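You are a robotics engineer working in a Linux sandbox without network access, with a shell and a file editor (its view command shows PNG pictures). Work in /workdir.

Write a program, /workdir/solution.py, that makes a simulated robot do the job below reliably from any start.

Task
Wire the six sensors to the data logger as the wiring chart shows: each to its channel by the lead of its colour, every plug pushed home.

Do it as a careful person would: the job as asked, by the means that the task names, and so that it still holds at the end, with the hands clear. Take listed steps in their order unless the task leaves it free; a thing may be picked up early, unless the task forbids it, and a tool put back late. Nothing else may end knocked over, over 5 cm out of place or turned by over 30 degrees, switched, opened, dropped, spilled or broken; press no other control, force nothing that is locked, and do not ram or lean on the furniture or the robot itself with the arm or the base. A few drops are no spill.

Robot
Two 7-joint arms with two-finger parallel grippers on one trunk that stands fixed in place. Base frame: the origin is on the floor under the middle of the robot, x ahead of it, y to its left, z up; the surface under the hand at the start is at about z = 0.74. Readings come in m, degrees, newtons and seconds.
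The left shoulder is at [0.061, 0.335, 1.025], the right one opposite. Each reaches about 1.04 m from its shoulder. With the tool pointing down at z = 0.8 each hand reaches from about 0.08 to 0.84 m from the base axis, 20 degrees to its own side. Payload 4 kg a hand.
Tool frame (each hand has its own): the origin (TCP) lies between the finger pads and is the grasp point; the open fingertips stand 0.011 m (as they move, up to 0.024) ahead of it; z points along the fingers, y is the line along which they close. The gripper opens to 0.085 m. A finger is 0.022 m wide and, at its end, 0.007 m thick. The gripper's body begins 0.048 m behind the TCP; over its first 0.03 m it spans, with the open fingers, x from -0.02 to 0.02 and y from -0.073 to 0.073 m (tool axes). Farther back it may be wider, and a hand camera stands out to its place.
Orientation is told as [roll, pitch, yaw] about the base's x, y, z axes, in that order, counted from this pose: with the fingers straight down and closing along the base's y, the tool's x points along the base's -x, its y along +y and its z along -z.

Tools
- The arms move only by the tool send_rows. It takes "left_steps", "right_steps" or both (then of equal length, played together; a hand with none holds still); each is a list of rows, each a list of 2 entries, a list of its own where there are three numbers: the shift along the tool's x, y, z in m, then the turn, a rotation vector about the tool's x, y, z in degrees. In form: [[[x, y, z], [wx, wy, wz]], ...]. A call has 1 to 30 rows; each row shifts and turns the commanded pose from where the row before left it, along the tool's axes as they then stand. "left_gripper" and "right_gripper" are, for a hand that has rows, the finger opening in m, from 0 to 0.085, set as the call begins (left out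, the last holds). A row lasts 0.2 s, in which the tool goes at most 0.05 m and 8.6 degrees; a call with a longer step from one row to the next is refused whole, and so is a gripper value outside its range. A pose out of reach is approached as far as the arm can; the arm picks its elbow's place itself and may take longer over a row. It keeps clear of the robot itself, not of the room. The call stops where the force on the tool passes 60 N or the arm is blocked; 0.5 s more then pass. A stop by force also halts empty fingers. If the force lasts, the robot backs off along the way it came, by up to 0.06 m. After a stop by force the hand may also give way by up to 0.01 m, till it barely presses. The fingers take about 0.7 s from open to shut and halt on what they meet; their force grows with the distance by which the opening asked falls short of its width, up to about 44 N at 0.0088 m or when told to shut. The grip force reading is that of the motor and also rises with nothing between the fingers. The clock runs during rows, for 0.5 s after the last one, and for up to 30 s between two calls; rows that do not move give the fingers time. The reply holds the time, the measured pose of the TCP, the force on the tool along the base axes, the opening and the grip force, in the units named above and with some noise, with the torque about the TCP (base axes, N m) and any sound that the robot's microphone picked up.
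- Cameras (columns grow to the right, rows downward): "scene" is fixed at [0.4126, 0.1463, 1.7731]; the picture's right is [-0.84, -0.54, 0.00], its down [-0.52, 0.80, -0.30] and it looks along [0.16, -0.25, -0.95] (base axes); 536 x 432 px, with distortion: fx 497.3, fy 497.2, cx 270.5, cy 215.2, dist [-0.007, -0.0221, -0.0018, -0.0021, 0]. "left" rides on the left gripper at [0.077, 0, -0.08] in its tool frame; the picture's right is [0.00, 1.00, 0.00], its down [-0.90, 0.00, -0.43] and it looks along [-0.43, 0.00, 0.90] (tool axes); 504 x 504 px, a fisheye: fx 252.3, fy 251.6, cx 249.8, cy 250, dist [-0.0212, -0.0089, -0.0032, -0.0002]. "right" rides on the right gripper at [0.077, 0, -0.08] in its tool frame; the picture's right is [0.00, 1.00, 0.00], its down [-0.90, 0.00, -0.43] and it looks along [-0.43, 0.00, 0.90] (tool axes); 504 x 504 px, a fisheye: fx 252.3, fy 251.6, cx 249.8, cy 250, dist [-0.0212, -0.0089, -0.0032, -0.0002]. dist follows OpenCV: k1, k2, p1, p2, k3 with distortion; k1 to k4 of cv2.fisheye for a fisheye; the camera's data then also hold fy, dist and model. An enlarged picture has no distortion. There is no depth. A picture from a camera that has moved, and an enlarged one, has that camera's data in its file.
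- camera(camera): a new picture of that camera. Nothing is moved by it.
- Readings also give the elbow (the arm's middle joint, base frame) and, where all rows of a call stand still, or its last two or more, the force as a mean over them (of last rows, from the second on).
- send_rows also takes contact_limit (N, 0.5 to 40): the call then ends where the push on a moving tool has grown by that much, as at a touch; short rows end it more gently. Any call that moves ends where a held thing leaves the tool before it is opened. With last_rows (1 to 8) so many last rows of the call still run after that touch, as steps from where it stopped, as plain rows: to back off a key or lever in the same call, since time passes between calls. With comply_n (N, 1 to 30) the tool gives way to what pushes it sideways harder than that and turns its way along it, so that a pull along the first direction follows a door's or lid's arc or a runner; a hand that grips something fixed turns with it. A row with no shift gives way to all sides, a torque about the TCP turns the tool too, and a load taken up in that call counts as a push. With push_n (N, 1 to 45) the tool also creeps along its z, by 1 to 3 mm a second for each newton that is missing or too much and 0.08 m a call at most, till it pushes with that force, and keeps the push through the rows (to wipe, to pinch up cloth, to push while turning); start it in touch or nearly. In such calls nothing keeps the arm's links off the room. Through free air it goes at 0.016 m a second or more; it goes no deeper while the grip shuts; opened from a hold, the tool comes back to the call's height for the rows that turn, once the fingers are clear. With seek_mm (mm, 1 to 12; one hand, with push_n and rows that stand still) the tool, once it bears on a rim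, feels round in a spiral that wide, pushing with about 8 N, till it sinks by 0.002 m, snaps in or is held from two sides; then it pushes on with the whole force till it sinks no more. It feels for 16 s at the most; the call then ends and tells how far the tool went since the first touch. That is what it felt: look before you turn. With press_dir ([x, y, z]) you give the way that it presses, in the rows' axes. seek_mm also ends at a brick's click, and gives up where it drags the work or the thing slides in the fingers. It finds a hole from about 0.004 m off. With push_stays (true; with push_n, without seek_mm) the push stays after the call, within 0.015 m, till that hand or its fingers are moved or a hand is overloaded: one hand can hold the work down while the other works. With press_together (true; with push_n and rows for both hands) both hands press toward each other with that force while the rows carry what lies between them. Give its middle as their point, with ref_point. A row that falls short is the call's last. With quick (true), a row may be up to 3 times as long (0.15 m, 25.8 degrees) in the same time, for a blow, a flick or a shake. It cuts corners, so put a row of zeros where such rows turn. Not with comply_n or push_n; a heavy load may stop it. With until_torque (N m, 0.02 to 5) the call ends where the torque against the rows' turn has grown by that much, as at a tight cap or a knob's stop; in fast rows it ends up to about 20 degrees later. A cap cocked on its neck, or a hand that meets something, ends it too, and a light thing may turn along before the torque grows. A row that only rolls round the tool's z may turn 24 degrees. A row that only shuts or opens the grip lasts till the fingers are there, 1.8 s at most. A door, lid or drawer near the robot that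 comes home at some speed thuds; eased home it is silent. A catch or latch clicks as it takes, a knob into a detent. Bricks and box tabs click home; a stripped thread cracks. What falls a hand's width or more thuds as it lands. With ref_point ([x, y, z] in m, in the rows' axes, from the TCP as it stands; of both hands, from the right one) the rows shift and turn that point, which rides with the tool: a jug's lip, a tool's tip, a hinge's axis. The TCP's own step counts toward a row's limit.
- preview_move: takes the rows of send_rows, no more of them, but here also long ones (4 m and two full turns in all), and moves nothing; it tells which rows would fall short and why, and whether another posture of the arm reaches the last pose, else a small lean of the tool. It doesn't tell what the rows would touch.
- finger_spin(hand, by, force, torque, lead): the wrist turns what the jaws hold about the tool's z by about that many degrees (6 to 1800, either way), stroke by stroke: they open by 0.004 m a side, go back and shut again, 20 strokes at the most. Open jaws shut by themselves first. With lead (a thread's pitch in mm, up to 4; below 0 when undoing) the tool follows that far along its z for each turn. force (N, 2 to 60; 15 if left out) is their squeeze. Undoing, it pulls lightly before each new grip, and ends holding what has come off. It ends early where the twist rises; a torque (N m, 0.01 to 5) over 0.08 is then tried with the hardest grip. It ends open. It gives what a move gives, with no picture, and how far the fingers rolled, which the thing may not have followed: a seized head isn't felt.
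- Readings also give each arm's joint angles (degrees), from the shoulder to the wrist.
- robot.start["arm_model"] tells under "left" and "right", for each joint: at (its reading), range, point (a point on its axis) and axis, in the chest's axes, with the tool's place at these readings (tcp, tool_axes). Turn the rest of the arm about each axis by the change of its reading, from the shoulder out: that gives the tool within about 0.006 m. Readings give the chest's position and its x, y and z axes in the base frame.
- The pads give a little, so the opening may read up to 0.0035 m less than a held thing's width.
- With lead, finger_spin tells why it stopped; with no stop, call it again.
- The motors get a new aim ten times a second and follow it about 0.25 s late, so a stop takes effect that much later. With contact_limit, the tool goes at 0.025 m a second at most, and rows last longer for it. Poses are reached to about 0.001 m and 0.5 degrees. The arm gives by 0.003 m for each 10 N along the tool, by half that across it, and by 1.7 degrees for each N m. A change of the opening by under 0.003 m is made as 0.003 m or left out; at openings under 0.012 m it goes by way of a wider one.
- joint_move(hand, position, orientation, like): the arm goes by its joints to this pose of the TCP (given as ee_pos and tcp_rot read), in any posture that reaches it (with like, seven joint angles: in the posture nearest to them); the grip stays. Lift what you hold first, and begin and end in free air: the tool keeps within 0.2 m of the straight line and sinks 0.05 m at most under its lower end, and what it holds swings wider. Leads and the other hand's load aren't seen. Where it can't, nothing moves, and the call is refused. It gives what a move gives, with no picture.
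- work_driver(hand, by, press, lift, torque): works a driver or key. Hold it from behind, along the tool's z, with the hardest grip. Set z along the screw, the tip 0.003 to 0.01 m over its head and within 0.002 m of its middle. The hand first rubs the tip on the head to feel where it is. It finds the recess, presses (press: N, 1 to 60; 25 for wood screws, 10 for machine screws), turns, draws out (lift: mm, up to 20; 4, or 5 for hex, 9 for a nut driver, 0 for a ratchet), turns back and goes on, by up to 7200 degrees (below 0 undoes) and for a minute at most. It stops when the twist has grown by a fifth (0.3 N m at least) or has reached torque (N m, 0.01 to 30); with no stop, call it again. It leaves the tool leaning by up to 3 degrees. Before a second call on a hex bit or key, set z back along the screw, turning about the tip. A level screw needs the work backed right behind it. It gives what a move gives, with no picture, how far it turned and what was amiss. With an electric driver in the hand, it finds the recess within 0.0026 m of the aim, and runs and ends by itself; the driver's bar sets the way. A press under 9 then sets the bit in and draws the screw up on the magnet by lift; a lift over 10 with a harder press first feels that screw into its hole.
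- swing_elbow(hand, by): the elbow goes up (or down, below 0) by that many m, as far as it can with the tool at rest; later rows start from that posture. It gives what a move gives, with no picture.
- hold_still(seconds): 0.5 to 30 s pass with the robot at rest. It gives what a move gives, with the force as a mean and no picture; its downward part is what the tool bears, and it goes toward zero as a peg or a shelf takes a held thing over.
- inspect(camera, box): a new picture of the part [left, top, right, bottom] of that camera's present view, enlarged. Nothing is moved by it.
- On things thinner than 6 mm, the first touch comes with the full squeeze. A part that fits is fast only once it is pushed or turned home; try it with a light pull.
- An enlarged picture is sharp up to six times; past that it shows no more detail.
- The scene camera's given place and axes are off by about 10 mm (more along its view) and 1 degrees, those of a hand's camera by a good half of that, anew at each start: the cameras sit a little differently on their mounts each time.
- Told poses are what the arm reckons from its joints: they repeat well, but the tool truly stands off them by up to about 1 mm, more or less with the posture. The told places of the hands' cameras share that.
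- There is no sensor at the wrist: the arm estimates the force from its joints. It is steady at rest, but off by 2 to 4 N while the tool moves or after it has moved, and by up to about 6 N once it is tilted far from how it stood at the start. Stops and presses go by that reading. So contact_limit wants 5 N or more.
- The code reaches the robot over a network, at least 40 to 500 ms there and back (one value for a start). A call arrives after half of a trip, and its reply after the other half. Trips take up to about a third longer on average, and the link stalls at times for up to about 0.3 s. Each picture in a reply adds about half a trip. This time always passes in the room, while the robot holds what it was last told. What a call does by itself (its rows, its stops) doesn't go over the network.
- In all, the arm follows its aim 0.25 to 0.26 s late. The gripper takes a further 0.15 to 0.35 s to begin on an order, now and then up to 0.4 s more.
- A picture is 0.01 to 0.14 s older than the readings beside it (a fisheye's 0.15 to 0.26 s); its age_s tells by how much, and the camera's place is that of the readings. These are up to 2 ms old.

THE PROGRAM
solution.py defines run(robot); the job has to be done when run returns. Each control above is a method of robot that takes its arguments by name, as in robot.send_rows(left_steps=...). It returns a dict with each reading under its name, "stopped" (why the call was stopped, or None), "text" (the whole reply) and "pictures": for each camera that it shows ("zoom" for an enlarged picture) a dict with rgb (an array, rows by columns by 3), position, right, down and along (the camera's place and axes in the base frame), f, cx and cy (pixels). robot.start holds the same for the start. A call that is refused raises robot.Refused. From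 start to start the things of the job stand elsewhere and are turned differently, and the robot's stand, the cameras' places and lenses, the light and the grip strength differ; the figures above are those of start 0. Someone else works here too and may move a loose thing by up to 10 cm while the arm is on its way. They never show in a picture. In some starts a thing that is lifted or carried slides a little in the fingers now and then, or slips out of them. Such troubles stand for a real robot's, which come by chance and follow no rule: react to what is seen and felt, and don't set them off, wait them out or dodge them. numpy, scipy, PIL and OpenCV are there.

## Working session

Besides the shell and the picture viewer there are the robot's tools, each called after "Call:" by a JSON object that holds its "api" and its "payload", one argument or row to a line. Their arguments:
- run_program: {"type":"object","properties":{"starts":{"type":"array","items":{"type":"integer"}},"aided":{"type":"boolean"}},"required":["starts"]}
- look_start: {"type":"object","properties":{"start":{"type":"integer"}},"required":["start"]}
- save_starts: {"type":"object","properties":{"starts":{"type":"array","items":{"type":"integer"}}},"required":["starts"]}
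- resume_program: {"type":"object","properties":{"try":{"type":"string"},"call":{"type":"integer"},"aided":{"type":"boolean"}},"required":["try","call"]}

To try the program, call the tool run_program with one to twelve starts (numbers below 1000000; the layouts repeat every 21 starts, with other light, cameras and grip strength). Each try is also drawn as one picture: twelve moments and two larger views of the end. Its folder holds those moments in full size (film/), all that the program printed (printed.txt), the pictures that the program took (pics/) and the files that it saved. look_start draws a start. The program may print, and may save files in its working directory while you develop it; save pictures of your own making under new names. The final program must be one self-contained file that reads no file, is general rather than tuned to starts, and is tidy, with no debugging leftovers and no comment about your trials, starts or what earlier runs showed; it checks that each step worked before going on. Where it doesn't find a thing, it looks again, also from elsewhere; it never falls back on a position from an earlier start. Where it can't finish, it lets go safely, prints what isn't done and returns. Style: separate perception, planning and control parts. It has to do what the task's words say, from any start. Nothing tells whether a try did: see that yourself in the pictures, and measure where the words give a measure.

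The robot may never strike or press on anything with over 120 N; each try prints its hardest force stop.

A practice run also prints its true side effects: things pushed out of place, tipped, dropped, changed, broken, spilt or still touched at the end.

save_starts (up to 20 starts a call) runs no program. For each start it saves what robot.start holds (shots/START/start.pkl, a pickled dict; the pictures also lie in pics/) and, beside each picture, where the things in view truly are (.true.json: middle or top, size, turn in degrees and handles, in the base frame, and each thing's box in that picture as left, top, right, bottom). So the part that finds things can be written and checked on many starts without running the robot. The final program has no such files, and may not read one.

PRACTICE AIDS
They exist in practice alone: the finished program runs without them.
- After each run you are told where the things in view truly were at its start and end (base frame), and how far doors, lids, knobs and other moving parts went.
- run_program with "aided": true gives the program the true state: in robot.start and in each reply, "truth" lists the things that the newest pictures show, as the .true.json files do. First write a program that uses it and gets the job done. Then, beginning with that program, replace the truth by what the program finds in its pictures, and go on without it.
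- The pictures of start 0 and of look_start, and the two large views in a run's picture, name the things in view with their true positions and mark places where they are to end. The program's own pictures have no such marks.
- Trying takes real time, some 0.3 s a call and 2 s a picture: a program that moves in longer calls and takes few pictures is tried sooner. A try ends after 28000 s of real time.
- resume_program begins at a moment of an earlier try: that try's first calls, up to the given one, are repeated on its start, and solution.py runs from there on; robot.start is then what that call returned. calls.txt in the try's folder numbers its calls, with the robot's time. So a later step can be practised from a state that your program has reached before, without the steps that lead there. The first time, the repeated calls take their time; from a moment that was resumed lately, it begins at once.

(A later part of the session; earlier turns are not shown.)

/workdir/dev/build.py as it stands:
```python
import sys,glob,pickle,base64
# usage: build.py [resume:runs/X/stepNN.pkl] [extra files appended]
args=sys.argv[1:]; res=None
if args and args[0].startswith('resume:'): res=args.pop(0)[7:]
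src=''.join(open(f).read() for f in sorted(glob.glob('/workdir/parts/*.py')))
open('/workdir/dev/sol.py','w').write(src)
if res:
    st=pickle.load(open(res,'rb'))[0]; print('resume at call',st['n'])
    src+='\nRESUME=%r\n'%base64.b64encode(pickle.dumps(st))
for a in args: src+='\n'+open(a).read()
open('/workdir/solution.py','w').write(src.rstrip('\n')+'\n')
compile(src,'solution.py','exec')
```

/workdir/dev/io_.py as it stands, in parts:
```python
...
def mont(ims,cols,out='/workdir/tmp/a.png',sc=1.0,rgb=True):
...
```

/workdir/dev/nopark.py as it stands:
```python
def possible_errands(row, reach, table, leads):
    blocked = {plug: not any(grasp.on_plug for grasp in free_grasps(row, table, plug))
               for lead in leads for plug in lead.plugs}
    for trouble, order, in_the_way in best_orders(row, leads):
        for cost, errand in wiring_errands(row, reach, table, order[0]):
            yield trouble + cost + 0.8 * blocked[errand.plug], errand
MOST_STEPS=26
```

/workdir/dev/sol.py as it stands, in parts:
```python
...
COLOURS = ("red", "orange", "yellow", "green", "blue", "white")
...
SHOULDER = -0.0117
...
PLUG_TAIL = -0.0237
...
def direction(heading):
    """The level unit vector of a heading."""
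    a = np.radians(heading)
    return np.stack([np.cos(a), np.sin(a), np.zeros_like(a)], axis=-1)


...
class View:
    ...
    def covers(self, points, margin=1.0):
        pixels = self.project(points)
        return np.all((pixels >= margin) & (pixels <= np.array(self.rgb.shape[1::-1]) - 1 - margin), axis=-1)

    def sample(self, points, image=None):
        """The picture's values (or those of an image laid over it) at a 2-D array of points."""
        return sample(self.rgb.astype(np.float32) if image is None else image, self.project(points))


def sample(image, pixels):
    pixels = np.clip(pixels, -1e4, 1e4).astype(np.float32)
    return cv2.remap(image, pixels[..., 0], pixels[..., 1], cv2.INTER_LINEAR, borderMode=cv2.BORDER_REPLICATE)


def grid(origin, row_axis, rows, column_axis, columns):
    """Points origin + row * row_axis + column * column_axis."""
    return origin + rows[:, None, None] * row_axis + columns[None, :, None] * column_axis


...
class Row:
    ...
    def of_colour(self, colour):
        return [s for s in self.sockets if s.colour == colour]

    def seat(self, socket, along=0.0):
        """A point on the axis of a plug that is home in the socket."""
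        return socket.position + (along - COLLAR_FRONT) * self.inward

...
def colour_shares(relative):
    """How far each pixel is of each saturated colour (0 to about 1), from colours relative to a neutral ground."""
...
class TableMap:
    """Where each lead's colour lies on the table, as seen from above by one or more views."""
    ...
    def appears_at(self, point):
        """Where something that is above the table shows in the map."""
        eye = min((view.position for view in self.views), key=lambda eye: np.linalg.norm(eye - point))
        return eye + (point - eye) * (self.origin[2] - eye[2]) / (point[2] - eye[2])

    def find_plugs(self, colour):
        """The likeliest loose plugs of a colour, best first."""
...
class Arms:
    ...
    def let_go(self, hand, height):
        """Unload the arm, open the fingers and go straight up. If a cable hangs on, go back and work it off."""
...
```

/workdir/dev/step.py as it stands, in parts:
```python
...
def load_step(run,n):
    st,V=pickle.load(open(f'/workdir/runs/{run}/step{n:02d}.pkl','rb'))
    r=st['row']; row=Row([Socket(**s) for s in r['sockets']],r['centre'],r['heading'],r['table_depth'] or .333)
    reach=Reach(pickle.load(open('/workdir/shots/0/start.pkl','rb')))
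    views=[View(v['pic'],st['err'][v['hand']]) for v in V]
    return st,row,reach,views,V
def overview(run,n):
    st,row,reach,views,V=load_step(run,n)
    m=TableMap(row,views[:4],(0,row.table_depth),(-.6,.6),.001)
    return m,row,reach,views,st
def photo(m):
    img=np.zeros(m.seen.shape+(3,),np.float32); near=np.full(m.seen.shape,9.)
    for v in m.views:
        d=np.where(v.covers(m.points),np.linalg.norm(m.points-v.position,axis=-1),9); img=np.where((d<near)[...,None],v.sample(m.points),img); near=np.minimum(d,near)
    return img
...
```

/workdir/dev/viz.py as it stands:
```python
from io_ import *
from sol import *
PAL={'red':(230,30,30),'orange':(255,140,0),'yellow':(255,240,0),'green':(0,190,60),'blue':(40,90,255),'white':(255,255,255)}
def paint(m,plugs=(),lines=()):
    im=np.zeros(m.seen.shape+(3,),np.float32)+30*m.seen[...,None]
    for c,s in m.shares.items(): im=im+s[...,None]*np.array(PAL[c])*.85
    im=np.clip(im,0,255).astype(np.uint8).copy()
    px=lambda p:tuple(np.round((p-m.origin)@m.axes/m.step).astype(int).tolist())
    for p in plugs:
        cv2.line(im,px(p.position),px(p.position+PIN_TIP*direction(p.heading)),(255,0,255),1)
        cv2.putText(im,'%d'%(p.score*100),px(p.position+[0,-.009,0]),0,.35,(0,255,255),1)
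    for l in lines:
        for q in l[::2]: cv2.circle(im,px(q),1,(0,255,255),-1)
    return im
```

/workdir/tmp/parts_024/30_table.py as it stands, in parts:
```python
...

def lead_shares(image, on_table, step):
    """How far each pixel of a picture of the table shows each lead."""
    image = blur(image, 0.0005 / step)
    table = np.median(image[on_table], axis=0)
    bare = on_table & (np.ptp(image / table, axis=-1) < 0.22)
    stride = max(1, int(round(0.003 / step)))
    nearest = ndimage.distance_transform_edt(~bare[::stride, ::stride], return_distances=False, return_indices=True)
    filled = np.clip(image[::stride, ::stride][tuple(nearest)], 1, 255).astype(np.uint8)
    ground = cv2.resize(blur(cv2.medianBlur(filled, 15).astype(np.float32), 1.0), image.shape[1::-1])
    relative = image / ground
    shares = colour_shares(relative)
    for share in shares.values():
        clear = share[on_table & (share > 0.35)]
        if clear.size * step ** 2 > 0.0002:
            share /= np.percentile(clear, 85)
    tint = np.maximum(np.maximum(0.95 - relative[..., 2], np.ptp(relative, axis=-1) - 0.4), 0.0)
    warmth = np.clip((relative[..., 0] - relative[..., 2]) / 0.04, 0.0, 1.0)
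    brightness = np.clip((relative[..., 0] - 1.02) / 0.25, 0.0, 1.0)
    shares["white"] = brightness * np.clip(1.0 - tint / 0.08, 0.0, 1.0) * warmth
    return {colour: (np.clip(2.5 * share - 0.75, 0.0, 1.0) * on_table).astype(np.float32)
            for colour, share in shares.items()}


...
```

```bash
cd /workdir && python dev/brief.py 025_start37 025_start40 025_start36 025_start25 | sed -E 's/^([0-9]+) [A-Z.]{12}/\1/; s/ s\.[0-9]+\)/)/' | cut -c1-130; for r in 40 25; do grep -n -B3 -A2 -E 'passe|60 N|over 60|too high' runs/025_start$r/log.txt | cut -c1-210 | head -24; done
```

```text
## 025_start37
1 O(574,-113 h-28)>c {R<w G<w} r b2 ok IN 
2 O(561,-386 h-73)>s {R<w G<w} r b2 ok IN 
3 B(624,-269 h-16)>c {R<ow} r b2 ok GOFAIL NOT-IN GOFAIL lay(530 -373 y34) 
4 B(615,-359 h-10)>c {R<w G<w} r b2 ok IN 
5 B(426,-247 h-32)>s {R<ow G<w} r b2 ok IN 
6 W(616,179 h-13)>c {R<w G<w} l b2 ok lay(529 62 y-26) 
7 R(600,77 h-40)>c l b2 ok IN 
8 R(500,400 h88)>s {G<w} l b2 ok IN 
9 Y(651,-138 h-36)>c {G<w} l b2 ok GOFAIL NOT-IN GOFAIL lay(549 -81 y14) 
10 W(537,55 h-50)>s {G<w} 
11 W(536,55 h-50)>c {Y<b G<w} 
12 G(549,166 h-10)>c {Y<b G<w} l b2 ok IN 
13 G(498,322 h91)>s l b2 ok IN 
14 Y(585,-159 h-29)>s r b69 ok lay(415 -150 y-8) 
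15 Y(485,-166 h-3)>c l b2 ok IN 
16 Y(502,451 h90)>s l b2 ok IN 
17 W(607,227 h2)>s l b69 ok lay(420 212 y23) 
18 W(484,241 h19)>c r b2 ok IN 
19 W(571,-396 h-82)>s r b2 ok IN 
20 -0.8 -0.8 -1.2 -0.4 -0.4 -0.6 0.2 -0.0 -1.2 -0.0 -1.2 -0.0 real seconds 2183 
## 025_start40
1 O(571,-17 h11)>c {R<w Y<o} r b2 ok IN 
2 O(454,-377 h-86)>s {R<w} r b2 ok IN 
3 B(502,-315 h1)>c {R<w Y<o} r b2 ok IN 
4 B(437,-291 h-87)>s {R<w} r b2 ok IN 
5 W(507,167 h-3)>c {R<w Y<b} r b2 ok IN 
6 W(442,-427 h-87)>s {Y<bow} r b2 ok IN 
7 R(518,48 h-29)>s {Y<bow} l b2 ok IN 
8 R(401,115 h-88)>c {Y<bow G<r} l b2 ok IN 
9 Y(575,-147 h-70)>c {Y<bo} l b2 ok GOFAIL NOT-IN GOFAIL lay(531 -53 y42) 
10 GOFAIL Y(515,-187 h-62)>s {Y<b} l b2 ok GOFAIL NOT-IN GOFAIL lay(539 -70 y8) 
11 G(526,379 h-24)>c {Y<w} l b2 ok IN 
12 G(458,336 h83)>s {G<r} l b2 ok IN 
13 Y(500,-115 h-54)>c {Y<w} l b2 ok GOFAIL NOT-IN GOFAIL lay(469 38 y16) 
14 GOFAIL Y(486,-89 h-45)>s GOFAIL l b2 FAIL 
15 GOFAIL Y(510,-68 h-37)>s l b104 ok lay(383 -3 y13) 
16 Y(479,27 h29)>c r b104 ok lay(351 53 y9) 
17 Y(452,52 h8)>c l b44 ok lay(410 95 y6) 
18 Y(465,89 h-13)>s l b2 ok IN 
19 Y(412,-82 h-119)>c l b2 ok IN 
20 -0.8 -1.6 -0.4 -0.8 0.2 1.6 0.2 -0.0 1.8 -1.0 0.6 0.4 real seconds 2181 
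## 025_start36
1 R(588,-112 h-13)>c {W<g} l b2 ok IN 
2 R(566,261 h74)>s {W<gr} l b2 ok IN 
3 Y(566,-277 h-27)>c {G<or W<g} r b2 ok IN 
4 Y(486,298 h86)>s {G<ory W<gy} l b2 ok IN 
5 O(561,-214 h-19)>c {G<or W<g} r b2 ok IN 
6 O(506,-528 h-78)>s {W<g} r b2 ok IN 
7 B(576,-482 h-24)>c {G<or W<g} r b2 ok IN 
8 B(495,-442 h-85)>s {G<o W<g} r b2 ok IN 
9 W(631,29 h0)>c {G<or W<g} r b2 ok GOFAIL NOT-IN lay(549 -58 y-20) 
10 W(546,-54 h-2)>s {W<g} r b2 ok NOT-IN lay(563 -234 y-70) 
11 G(618,106 h35)>c r b2 ok IN 
12 G(527,175 h75)>s {G<y} l b2 ok IN 
13 W(423,-74 h108)>c r b2 ok IN 
14 W(492,-488 h-64)>s r b2 ok IN 
15 -0.0 -1.0 -0.6 -0.2 -0.2 -0.4 0.4 0.4 -1.2 -0.6 -0.8 -0.6 real seconds 2029 
## 025_start25
REFUSED joint_move it found no way there; nothing moved
1 LIMBER R(506,-41 h18)>c r b2 ok IN 
2 R(420,274 h80)>s {W<r} l b2 ok IN 
3 O(529,-226 h13)>s r b2 ok IN 
4 O(403,-189 h90)>c {B<or} r b2 ok IN 
5 Y(527,-276 h12)>c {B<r W<r} r b2 ok GOFAIL NOT-IN GOFAIL lay(439 -221 y17) 
6 G(465,215 h9)>s {Y<o B<r} l b2 ok IN 
7 G(422,-159 h-90)>c {B<r} r b2 ok IN 
8 Y(527,-335 h15)>s {B<r W<r} r b2 ok GOFAIL NOT-IN GOFAIL lay(510 -346 y-34) 
9 B(331,-738 h90)>c {B<r W<r} gone r b2 FAIL 
10 B(534,-411 h10)>s {B<r W<r} r b2 ok GOFAIL NOT-IN lay(439 -440 y5) 
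11 W(534,63 h-14)>c {W<r} r b2 ok GOFAIL NOT-IN GOFAIL lay(388 88 y11) 
12 W(513,6 h-7)>s {W<g} GOFAIL GOFAIL GOFAIL GOFAIL GOFAIL l b39 FAIL 
13 GOFAIL W(473,8 h0)>c r b2 ok GOFAIL NOT-IN GOFAIL GOFAIL GOFAIL GOFAIL lay(429 1 y-11) 
14 LEFT THE TOOL THUD GOFAIL Y(463,-280 h-10)>c r b29 ok lay(455 -245 y10) 
15 Y(489,-248 h-7)>s r b29 ok lay(425 -216 y14) 
16 Y(459,-212 h6)>c r b2 ok IN 
17 Y(434,325 h86)>s {W<y} l b2 ok IN 
18 B(445,-440 h9)>c r b2 ok IN 
19 B(365,-412 h-102)>s r b2 ok IN 
20 W(475,78 h-3)>s l b74 ok lay(315 81 y22) 
21 W(382,109 h16)>c r b2 ok IN 
22 W(465,-570 h-80)>s r b2 ok IN 
23 0.2 3.4 nosnap PRESS -0.4 -0.8 -0.4 0.4 -0.6 1.2 0.8 -0.6 -1.4 -0.2 0.8 real seconds 2626 
168- 296   765  ==== step 10 take_step R...RB.OWBWO 
169- 296   765  joints left [24, 56, -48, 76, -124, -60, -66]
170- 296   765  joints right [-73, 27, -72, 80, -154, -91, -12]
171: 297   766  > ('l', '[534.2 -71.9 899.9]', [-2.6, -2.0, -2.1], 0.0235) ('r', '[448.7 -425.0 1092.9]', [-0.9, 2.9, 0.6], 0.0244) stopped in row 4 (left hand): the force on the tool passed its limit a None
172- 297   766  GO FAILED ('left', 'P([505.0 260.2 1079.9] y0 p0)', 'P([534.2 -71.9 899.9] y-13 p-16)', [11.4, 48.5, -52.5, 83.5, -130.4, -50.6, -63.0]) ('right', 'P([505.6 -219.8 1079.9] y0 p0)', 'P([448.7 -42
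173- 301   766  choose_errand (L(yellow under ['blue'])) (E(yellow[575.4 -146.6] h-70 s0.88->yellow-channel)) => E(yellow[515.4 -186.9] h-62 s0.82->yellow-sensor)
--
246- 393   989  ==== step 14 take_step RG..RBGOWBWO 
247- 393   989  joints left [17, 52, -50, 89, -127, -50, -39]
248- 393   989  joints right [-70, 24, -69, 82, -158, -89, -12]
249: 394   992  > ('l', '[529.2 -42.0 912.1]', [5.6, -9.0, -10.4], 0.0227) ('r', '[507.6 -348.4 1100.1]', [1.6, 0.3, 0.8], 0.0244) stopped in row 6 (left hand): the force on the tool passed its limit a None
250- 394   992  GO FAILED ('left', 'P([555.0 320.3 1099.9] y0 p0)', 'P([529.2 -42.0 912.1] y-33 p-22)', [3.8, 43.5, -52.2, 92.0, -135.7, -40.6, -38.9]) ('right', 'P([555.6 -279.7 1099.9] y0 p0)', 'P([507.6 -348
251- 398   992  choose_errand (L(yellow under [])) (E(yellow[575.4 -146.6] h-70 s0.88->yellow-channel), E(yellow[515.4 -186.9] h-62 s0.82->yellow-sensor), E(yellow[499.7 -115.0] h-54 s0.83->yellow-channel)) => 
218- 352   924  ==== step 13 take_step RG..R.GO...O 
219- 352   924  joints left [9, 49, -53, 98, -130, -53, -47]
220- 352   924  joints right [-70, 38, -97, 84, -142, -98, -36]
221: 353   927  > ('l', '[477.0 26.5 916.6]', [7.8, -5.1, -9.1], 0.0137) ('r', '[455.2 -370.1 1079.2]', [0.3, 1.5, -0.9], 0.0235) stopped in row 5 (left hand): the force on the tool passed its limit a None
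222- 353   927  GO FAILED ('left', 'P([454.8 110.1 1079.8] y0 p0)', 'P([477.0 26.5 916.6] y-19 p-8)', [3.0, 40.9, -55.3, 92.3, -139.4, -58.6, -50.4]) ('right', 'P([455.1 -369.9 1079.8] y0 p0)', 'P([455.2 -370.1
223- 357   927  choose_errand (L(yellow under []), L(blue under []), L(white under [])) (E(yellow[526.6 -276.2] h12 s0.91->yellow-channel), E(yellow[527.0 -334.6] h15 s0.91->yellow-sensor), E(blue[331.4 -738.0]
```

```bash
cd /workdir/dev && python - <<'E'
from step import *
ims=[]
for run,n in (('025_start40',10),('025_start40',14),('025_start25',13)):
    st,row,reach,views,V=load_step(run,n)
    ims.append(cv2.resize(views[0].rgb,(480,480),interpolation=cv2.INTER_AREA))
mont(ims,3)
E
cd ..; sed -n 155,167p runs/025_start40/log.txt | cut -c1-190; awk '/==== step 12/,/==== step 13/' runs/025_start25/log.txt | grep -v 'GO FAILED' | tail -12 | cut -c1-150
```

```text
 287   735   offset_of yellow [573.8 -144.1 746.9] -70.0000 => [0.1 0.0 0.0]
 288   738   lower left P([572.5 -140.3 762.7] y-70 p-12) => 0.0029
 289   739    > ('l', '[572.6 -141.2 765.7]', [-2.0, -1.1, 4.1], 0.014) None None
 289   739   shut left => None
 290   742  take left yellow[574.4 -146.0] h-70 s0.86 G(b2 P([572.4 -140.4 765.7] y-70 p-12)) => H([-1.7 -0.0 19.4] p-12.0)
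 291   748   > ('l', '[558.1 -116.2 898.3]', [2.5, -1.1, -5.2], 0.014) stopped in row 8 (left hand): the force on the tool changed by as much None
 291   748   GO FAILED ('left', 'P([597.5 120.3 803.6] y0 p-12)', 'P([558.1 -116.2 898.3] y-64 p-14)', [15.3, 61.6, -65.0, 62.7, -124.8, -70.1, -5.8])
 291   748  plug_in left (P([561.5 -110.3 839.9] y-70 p-12), P([530.8 -145.7 1089.9] y-45 p-16), P([530.8 -145.7 1309.9] y-45 p-44), P([563.4 192.0 1309.9] y-15 p-28), P([581.0 539.3 1309.9]
 292   752   > ('l', '[525.1 -106.6 870.5]', [6.8, -1.2, -5.7], 0.014) stopped in row 9 (left hand): the force on the tool changed by as much None
 292   752   GO FAILED ('left', 'P([471.9 -107.8 790.7] y42 p-12)', 'P([525.1 -106.6 870.5] y-16 p-14)', [24.1, 54.5, -49.0, 72.9, -125.1, -63.8, -63.6])
 293   758   lower left P([520.4 -105.3 765.9] y-16 p-14) => 0.0037
 296   765   let_go left 0.8399 => None
 296   765  put_down left (P([471.9 -107.8 790.7] y42 p-12), P([531.0 -53.8 766.7] y42 p-12)) => None
 337   883   offset_of white [474.0 10.6 746.8] -3.2497 => [0.0 0.1 0.0]
 338   886   lower left P([472.7 10.7 761.6] y-3 p-4) => 0.0032
 339   888    > ('l', '[473.4 10.8 764.8]', [-1.8, 1.1, 8.2], 0.0024) None None
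 339   888   shut left => None
 340   892   > ('l', '[433.7 10.3 774.3]', [3.1, -1.5, 1.2], 0.0024) stopped in row 5 (left hand): the force on the tool changed by as much None
 343   899    > ('l', '[441.6 12.6 823.9]', [4.3, -1.1, -1.7], 0.0228) stopped in row 4 (left hand): the force on the tool changed by as much None
 346   908    > ('l', '[442.7 13.5 804.9]', [4.9, -0.3, -0.9], 0.0487) stopped in row 3 (left hand): the force on the tool changed by as much None
 349   916    > ('l', '[442.2 19.8 827.8]', [4.6, 2.2, -1.0], 0.0127) stopped in row 5 (left hand): the force on the tool changed by as much None
 352   924    > ('l', '[440.5 2.4 831.1]', [5.0, -2.7, -0.9], 0.0127) stopped in row 5 (left hand): the force on the tool changed by as much None
 352   924   let_go left 0.8398 => None
 352   924  take left white[512.5 6.7] h-6 s0.80 G(b39 P([472.7 10.6 764.6] y-3 p-4)) => None
 352   924  ==== step 13 take_step RG..R.GO...O 
```

View /workdir/tmp/a.png

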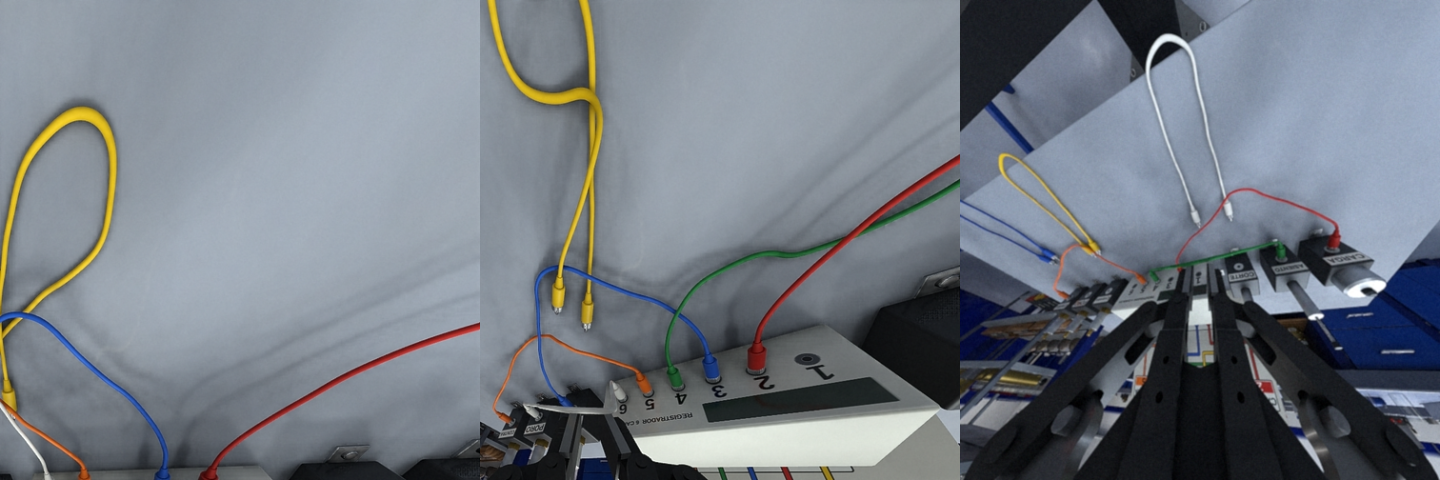

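```bash
cd /workdir/dev
python - <<'E'
from step import *
ims=[]
for n in (9,10):
    m,row,reach,views,st=overview('024_start37',n)
    P=m.find_plugs('white'); print([(np.round(p.position[:2]*1000),round(p.heading),round(p.score,2)) for p in P],[np.round(1000*m.appears_at(row.seat(s,a))[:2]) for s in row.of_colour('white') if s.filled for a in (0,SHOULDER,PLUG_TAIL)])
    ims+=[np.clip(photo(m),0,255).astype(np.uint8)[:280,480:960],paint(m,P)[:280,480:960]]
mont(ims,2)
E
```

```text
[(array([480.,  41.]), -88, 0.54), (array([ 662., -281.]), -18, 0.53)] [array([ 703., -280.]), array([ 690., -280.]), array([ 677., -280.])]
[(array([ 663., -276.]), -16, 0.55), (array([480.,  40.]), -87, 0.54)] [array([ 704., -274.]), array([ 692., -274.]), array([ 678., -274.])]
```

View /workdir/tmp/a.png

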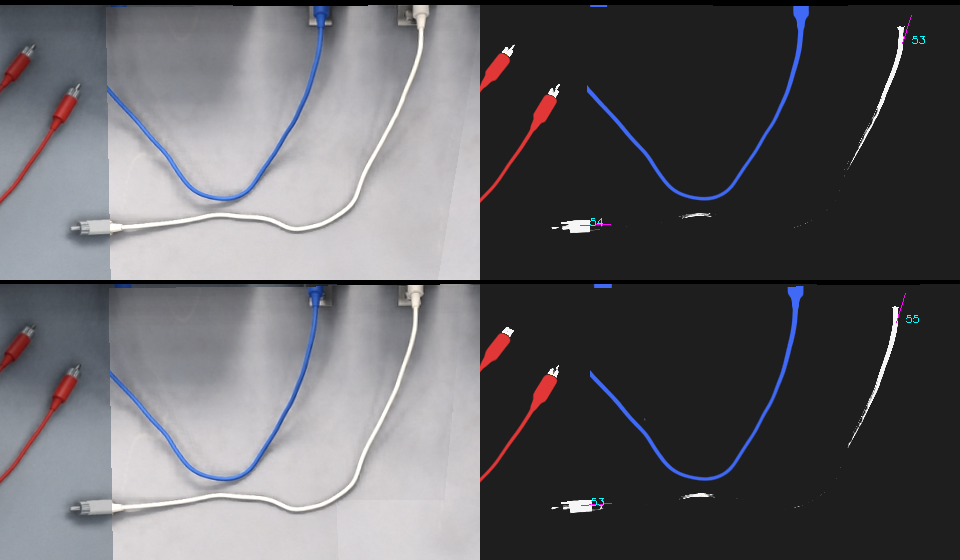

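```bash
cd /workdir/dev && cat > t15.py <<'E'
from step import *
import glob,os
rows=[]
for run in sorted(os.listdir('../runs')):
    if run[:3] not in ('020','022','023','024'): continue
    fs=sorted(glob.glob(f'../runs/{run}/step*.pkl'))
    if len(fs)<3: continue
    st,row,reach,views,V=load_step(run,1)
    m=TableMap(row,views[:4],(0,.333),(-.6,.6),.001); P=m.find_plugs('white')[:2]
    st2,row2,_,views2,_=load_step(run,len(fs)-1)
    out=[run[-7:]]
    for v in (views[0],views[2]):
        seen=v.covers(m.points)&(row.out(m.points)>.05); im=v.sample(m.points)
        g=np.percentile(im[seen][:,0],[50,90]); out.append('g%3.0f/%3.0f'%tuple(g))
        p=[p for p in P if v.covers(p.position)]
        if p:
            p=p[0]; a=v.sample(grid(p.position,direction(p.heading),np.arange(-8,9)/1000,direction(p.heading+90),np.arange(-4,5)/1000)).reshape(-1,3)
            b=v.sample(grid(p.position,direction(p.heading),np.arange(-8,9)/1000,direction(p.heading+90),np.array([-26,-22,22,26])/1000)).reshape(-1,3)
            a,b=np.median(a,0),np.median(b,0); out.append('w%3.0f b%3.0f r%s'%(a[0],b[0],np.round(a/b,2)))
    print(*out)
E
python t15.py | sort -k4 | cut -c1-120
```

```text
start23 g104/118 w143 b 83 r[1.73 1.61 1.45] g133/148 w147 b106 r[1.39 1.32 1.2 ]
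start24 g127/145 w192 b102 r[1.88 1.79 1.59] g127/139 w139 b 99 r[1.41 1.32 1.18]
start33 g117/132 w177 b103 r[1.71 1.64 1.48] g126/139 w166 b113 r[1.47 1.39 1.26]
_start1 g128/146 w183 b107 r[1.71 1.63 1.47] g137/152
start30 g131/146 w192 b113 r[1.71 1.62 1.48] g127/140
start36 g148/166 w190 b114 r[1.67 1.61 1.45] g151/172 w189 b111 r[1.7  1.62 1.48]
start15 g134/151 w200 b114 r[1.76 1.66 1.49] g131/146 w178 b109 r[1.63 1.54 1.37]
start35 g132/146 w193 b116 r[1.67 1.59 1.44] g137/148
start25 g132/147 w201 b118 r[1.7  1.62 1.47] g150/162 w173 b130 r[1.34 1.26 1.15]
start37 g154/168 w206 b122 r[1.68 1.69 1.55] g205/222 w236 b159 r[1.48 1.45 1.33]
start27 g154/173 w221 b123 r[1.79 1.69 1.51] g130/154
start26 g176/193 w216 b127 r[1.7  1.62 1.44] g155/171 w167 b105 r[1.6  1.52 1.35]
start29 g140/155 w212 b128 r[1.65 1.56 1.4 ] g146/160 w176 b127 r[1.39 1.3  1.18]
start28 g148/170 w217 b132 r[1.65 1.54 1.38] g158/177 w196 b141 r[1.38 1.31 1.18]
_start6 g159/179 w228 b134 r[1.7  1.6  1.45] g142/162
start32 g181/197 w243 b134 r[1.81 1.69 1.52] g166/180
start38 g150/165 w231 b135 r[1.71 1.64 1.49] g194/214 w243 b178 r[1.37 1.31 1.21]
start22 g144/162 w220 b137 r[1.61 1.51 1.35] g125/137 w157 b109 r[1.45 1.36 1.23]
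start40 g142/158 w223 b142 r[1.57 1.51 1.36] g147/160 w198 b133 r[1.49 1.42 1.29]
start34 g156/172 w226 b143 r[1.58 1.52 1.4 ] g154/168 w187 b134 r[1.39 1.32 1.2 ]
start21 g147/163 w231 b143 r[1.61 1.53 1.39] g131/146 w185 b123 r[1.5  1.42 1.28]
start39 g147/166 w233 b151 r[1.54 1.62 1.48] g153/164 w205 b133 r[1.55 1.46 1.33]
start31 g161/183 w254 b157 r[1.62 1.49 1.32] g205/228 w254 b193 r[1.31 1.2  1.05]
_start0 g176/195 w254 b166 r[1.54 1.45 1.37] g180/194 w198 b154 r[1.28 1.22 1.13]
```

```bash
cd /workdir && python - <<'E'
def sub(f,a,b):
    s=open(f).read(); assert s.count(a)==1,(f,a,s.count(a)); open(f,'w').write(s.replace(a,b))
f='parts/30_table.py'
sub(f,'''    tint = np.maximum(np.maximum(0.95 - relative[..., 2], np.ptp(relative, axis=-1) - 0.4), 0.0)
    warmth = np.clip((relative[..., 0] - relative[..., 2]) / 0.04, 0.0, 1.0)
    brightness = np.clip((relative[..., 0] - 1.02) / 0.25, 0.0, 1.0)
    shares["white"] = brightness * np.clip(1.0 - tint / 0.08, 0.0, 1.0) * warmth
''','''    shares["white"] = white_share(image, ground)
''')
sub(f,'''def lead_shares(''','''def white_share(image, ground):
    """How far each pixel is of the white lead, which is brighter and warmer than the table unless it is overexposed."""
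    relative = image / ground
    red, blue = relative[..., 0], relative[..., 2]
    headroom = np.clip(255.0 / ground[..., 0] - 1.02, 0.04, 0.25)
    brightness = np.clip((red - 1.02) / headroom, 0.0, 1.0)
    warmth = np.clip(np.maximum((red - blue) / 0.04, (image[..., 0] - 232.0) / 12.0), 0.0, 1.0)
    tint = np.maximum(0.95 - blue, np.ptp(relative, axis=-1) - 0.4)
    return brightness * warmth * np.clip(1.0 - tint / 0.08, 0.0, 1.0)


def lead_shares(''')
sub(f,'''    relative = image / ground
    shares = colour_shares(relative)
''','''    shares = colour_shares(image / ground)
''')
E
python dev/build.py dev/wrap.py; cd dev; cat > t16.py <<'E'
from step import *
ims=[]
for a in sys.argv[1:]:
    run,n,g=a.split(':'); st,row,reach,views,V=load_step(run,int(n))
    for v in views[2:4]: v.rgb=np.clip(v.rgb*float(g),0,255).astype(np.uint8)
    m=TableMap(row,views[:4],(0,.333),(-.6,.6),.001)
    P=[p for c in COLOURS if not all(s.filled for s in row.of_colour(c)) for p in m.find_plugs(c)]
    ims+=[np.clip(photo(m),0,255).astype(np.uint8)[:,500:1130],paint(m,P)[:,500:1130]]
mont(ims,4,sc=.6)
E
python - <<'E'
from step import *
m,row,reach,views,st=overview('024_start37',9); p=photo(m)
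for x in (660,760): print(np.round(p[205:240:2,x]).astype(int).T)
E
python ../dev/brief.py 024_start31 | grep 'W(' ; python t16.py 024_start37:9:1 024_start37:9:1.1 024_start37:9:1.17 024_start37:2:1.17
```

```text
[[210 215 216 216 214 211 199 224 255 170 131 188 211 216 216 217 219 219]
 [207 211 211 211 210 208 195 220 255 167 129 185 206 213 212 214 214 215]
 [209 213 214 214 211 209 195 218 253 162 131 187 208 214 213 215 214 216]]
[[214 215 213 215 212 212 204 189 182 255 255 136 159 204 210 211 213 213]
 [210 211 210 211 209 208 201 185 178 255 255 134 157 201 206 206 209 209]
 [212 213 213 213 211 209 202 187 177 255 253 134 160 203 208 210 211 210]]
2 ............ W(611,65 h9 s.92)>park ryogb l b2 ok lay(499 -57 y-25) 
3 ............ W(601,125 h7 s.90)>park ryogb l b2 ok lay(508 157 y29) 
14 RGYYRBGO.B.O W(506,-63 h-28 s.91)>c r b2 ok IN 
15 RGYYRBGOWB.O W(575,-534 h-74 s.91)>s r b2 ok IN 
```

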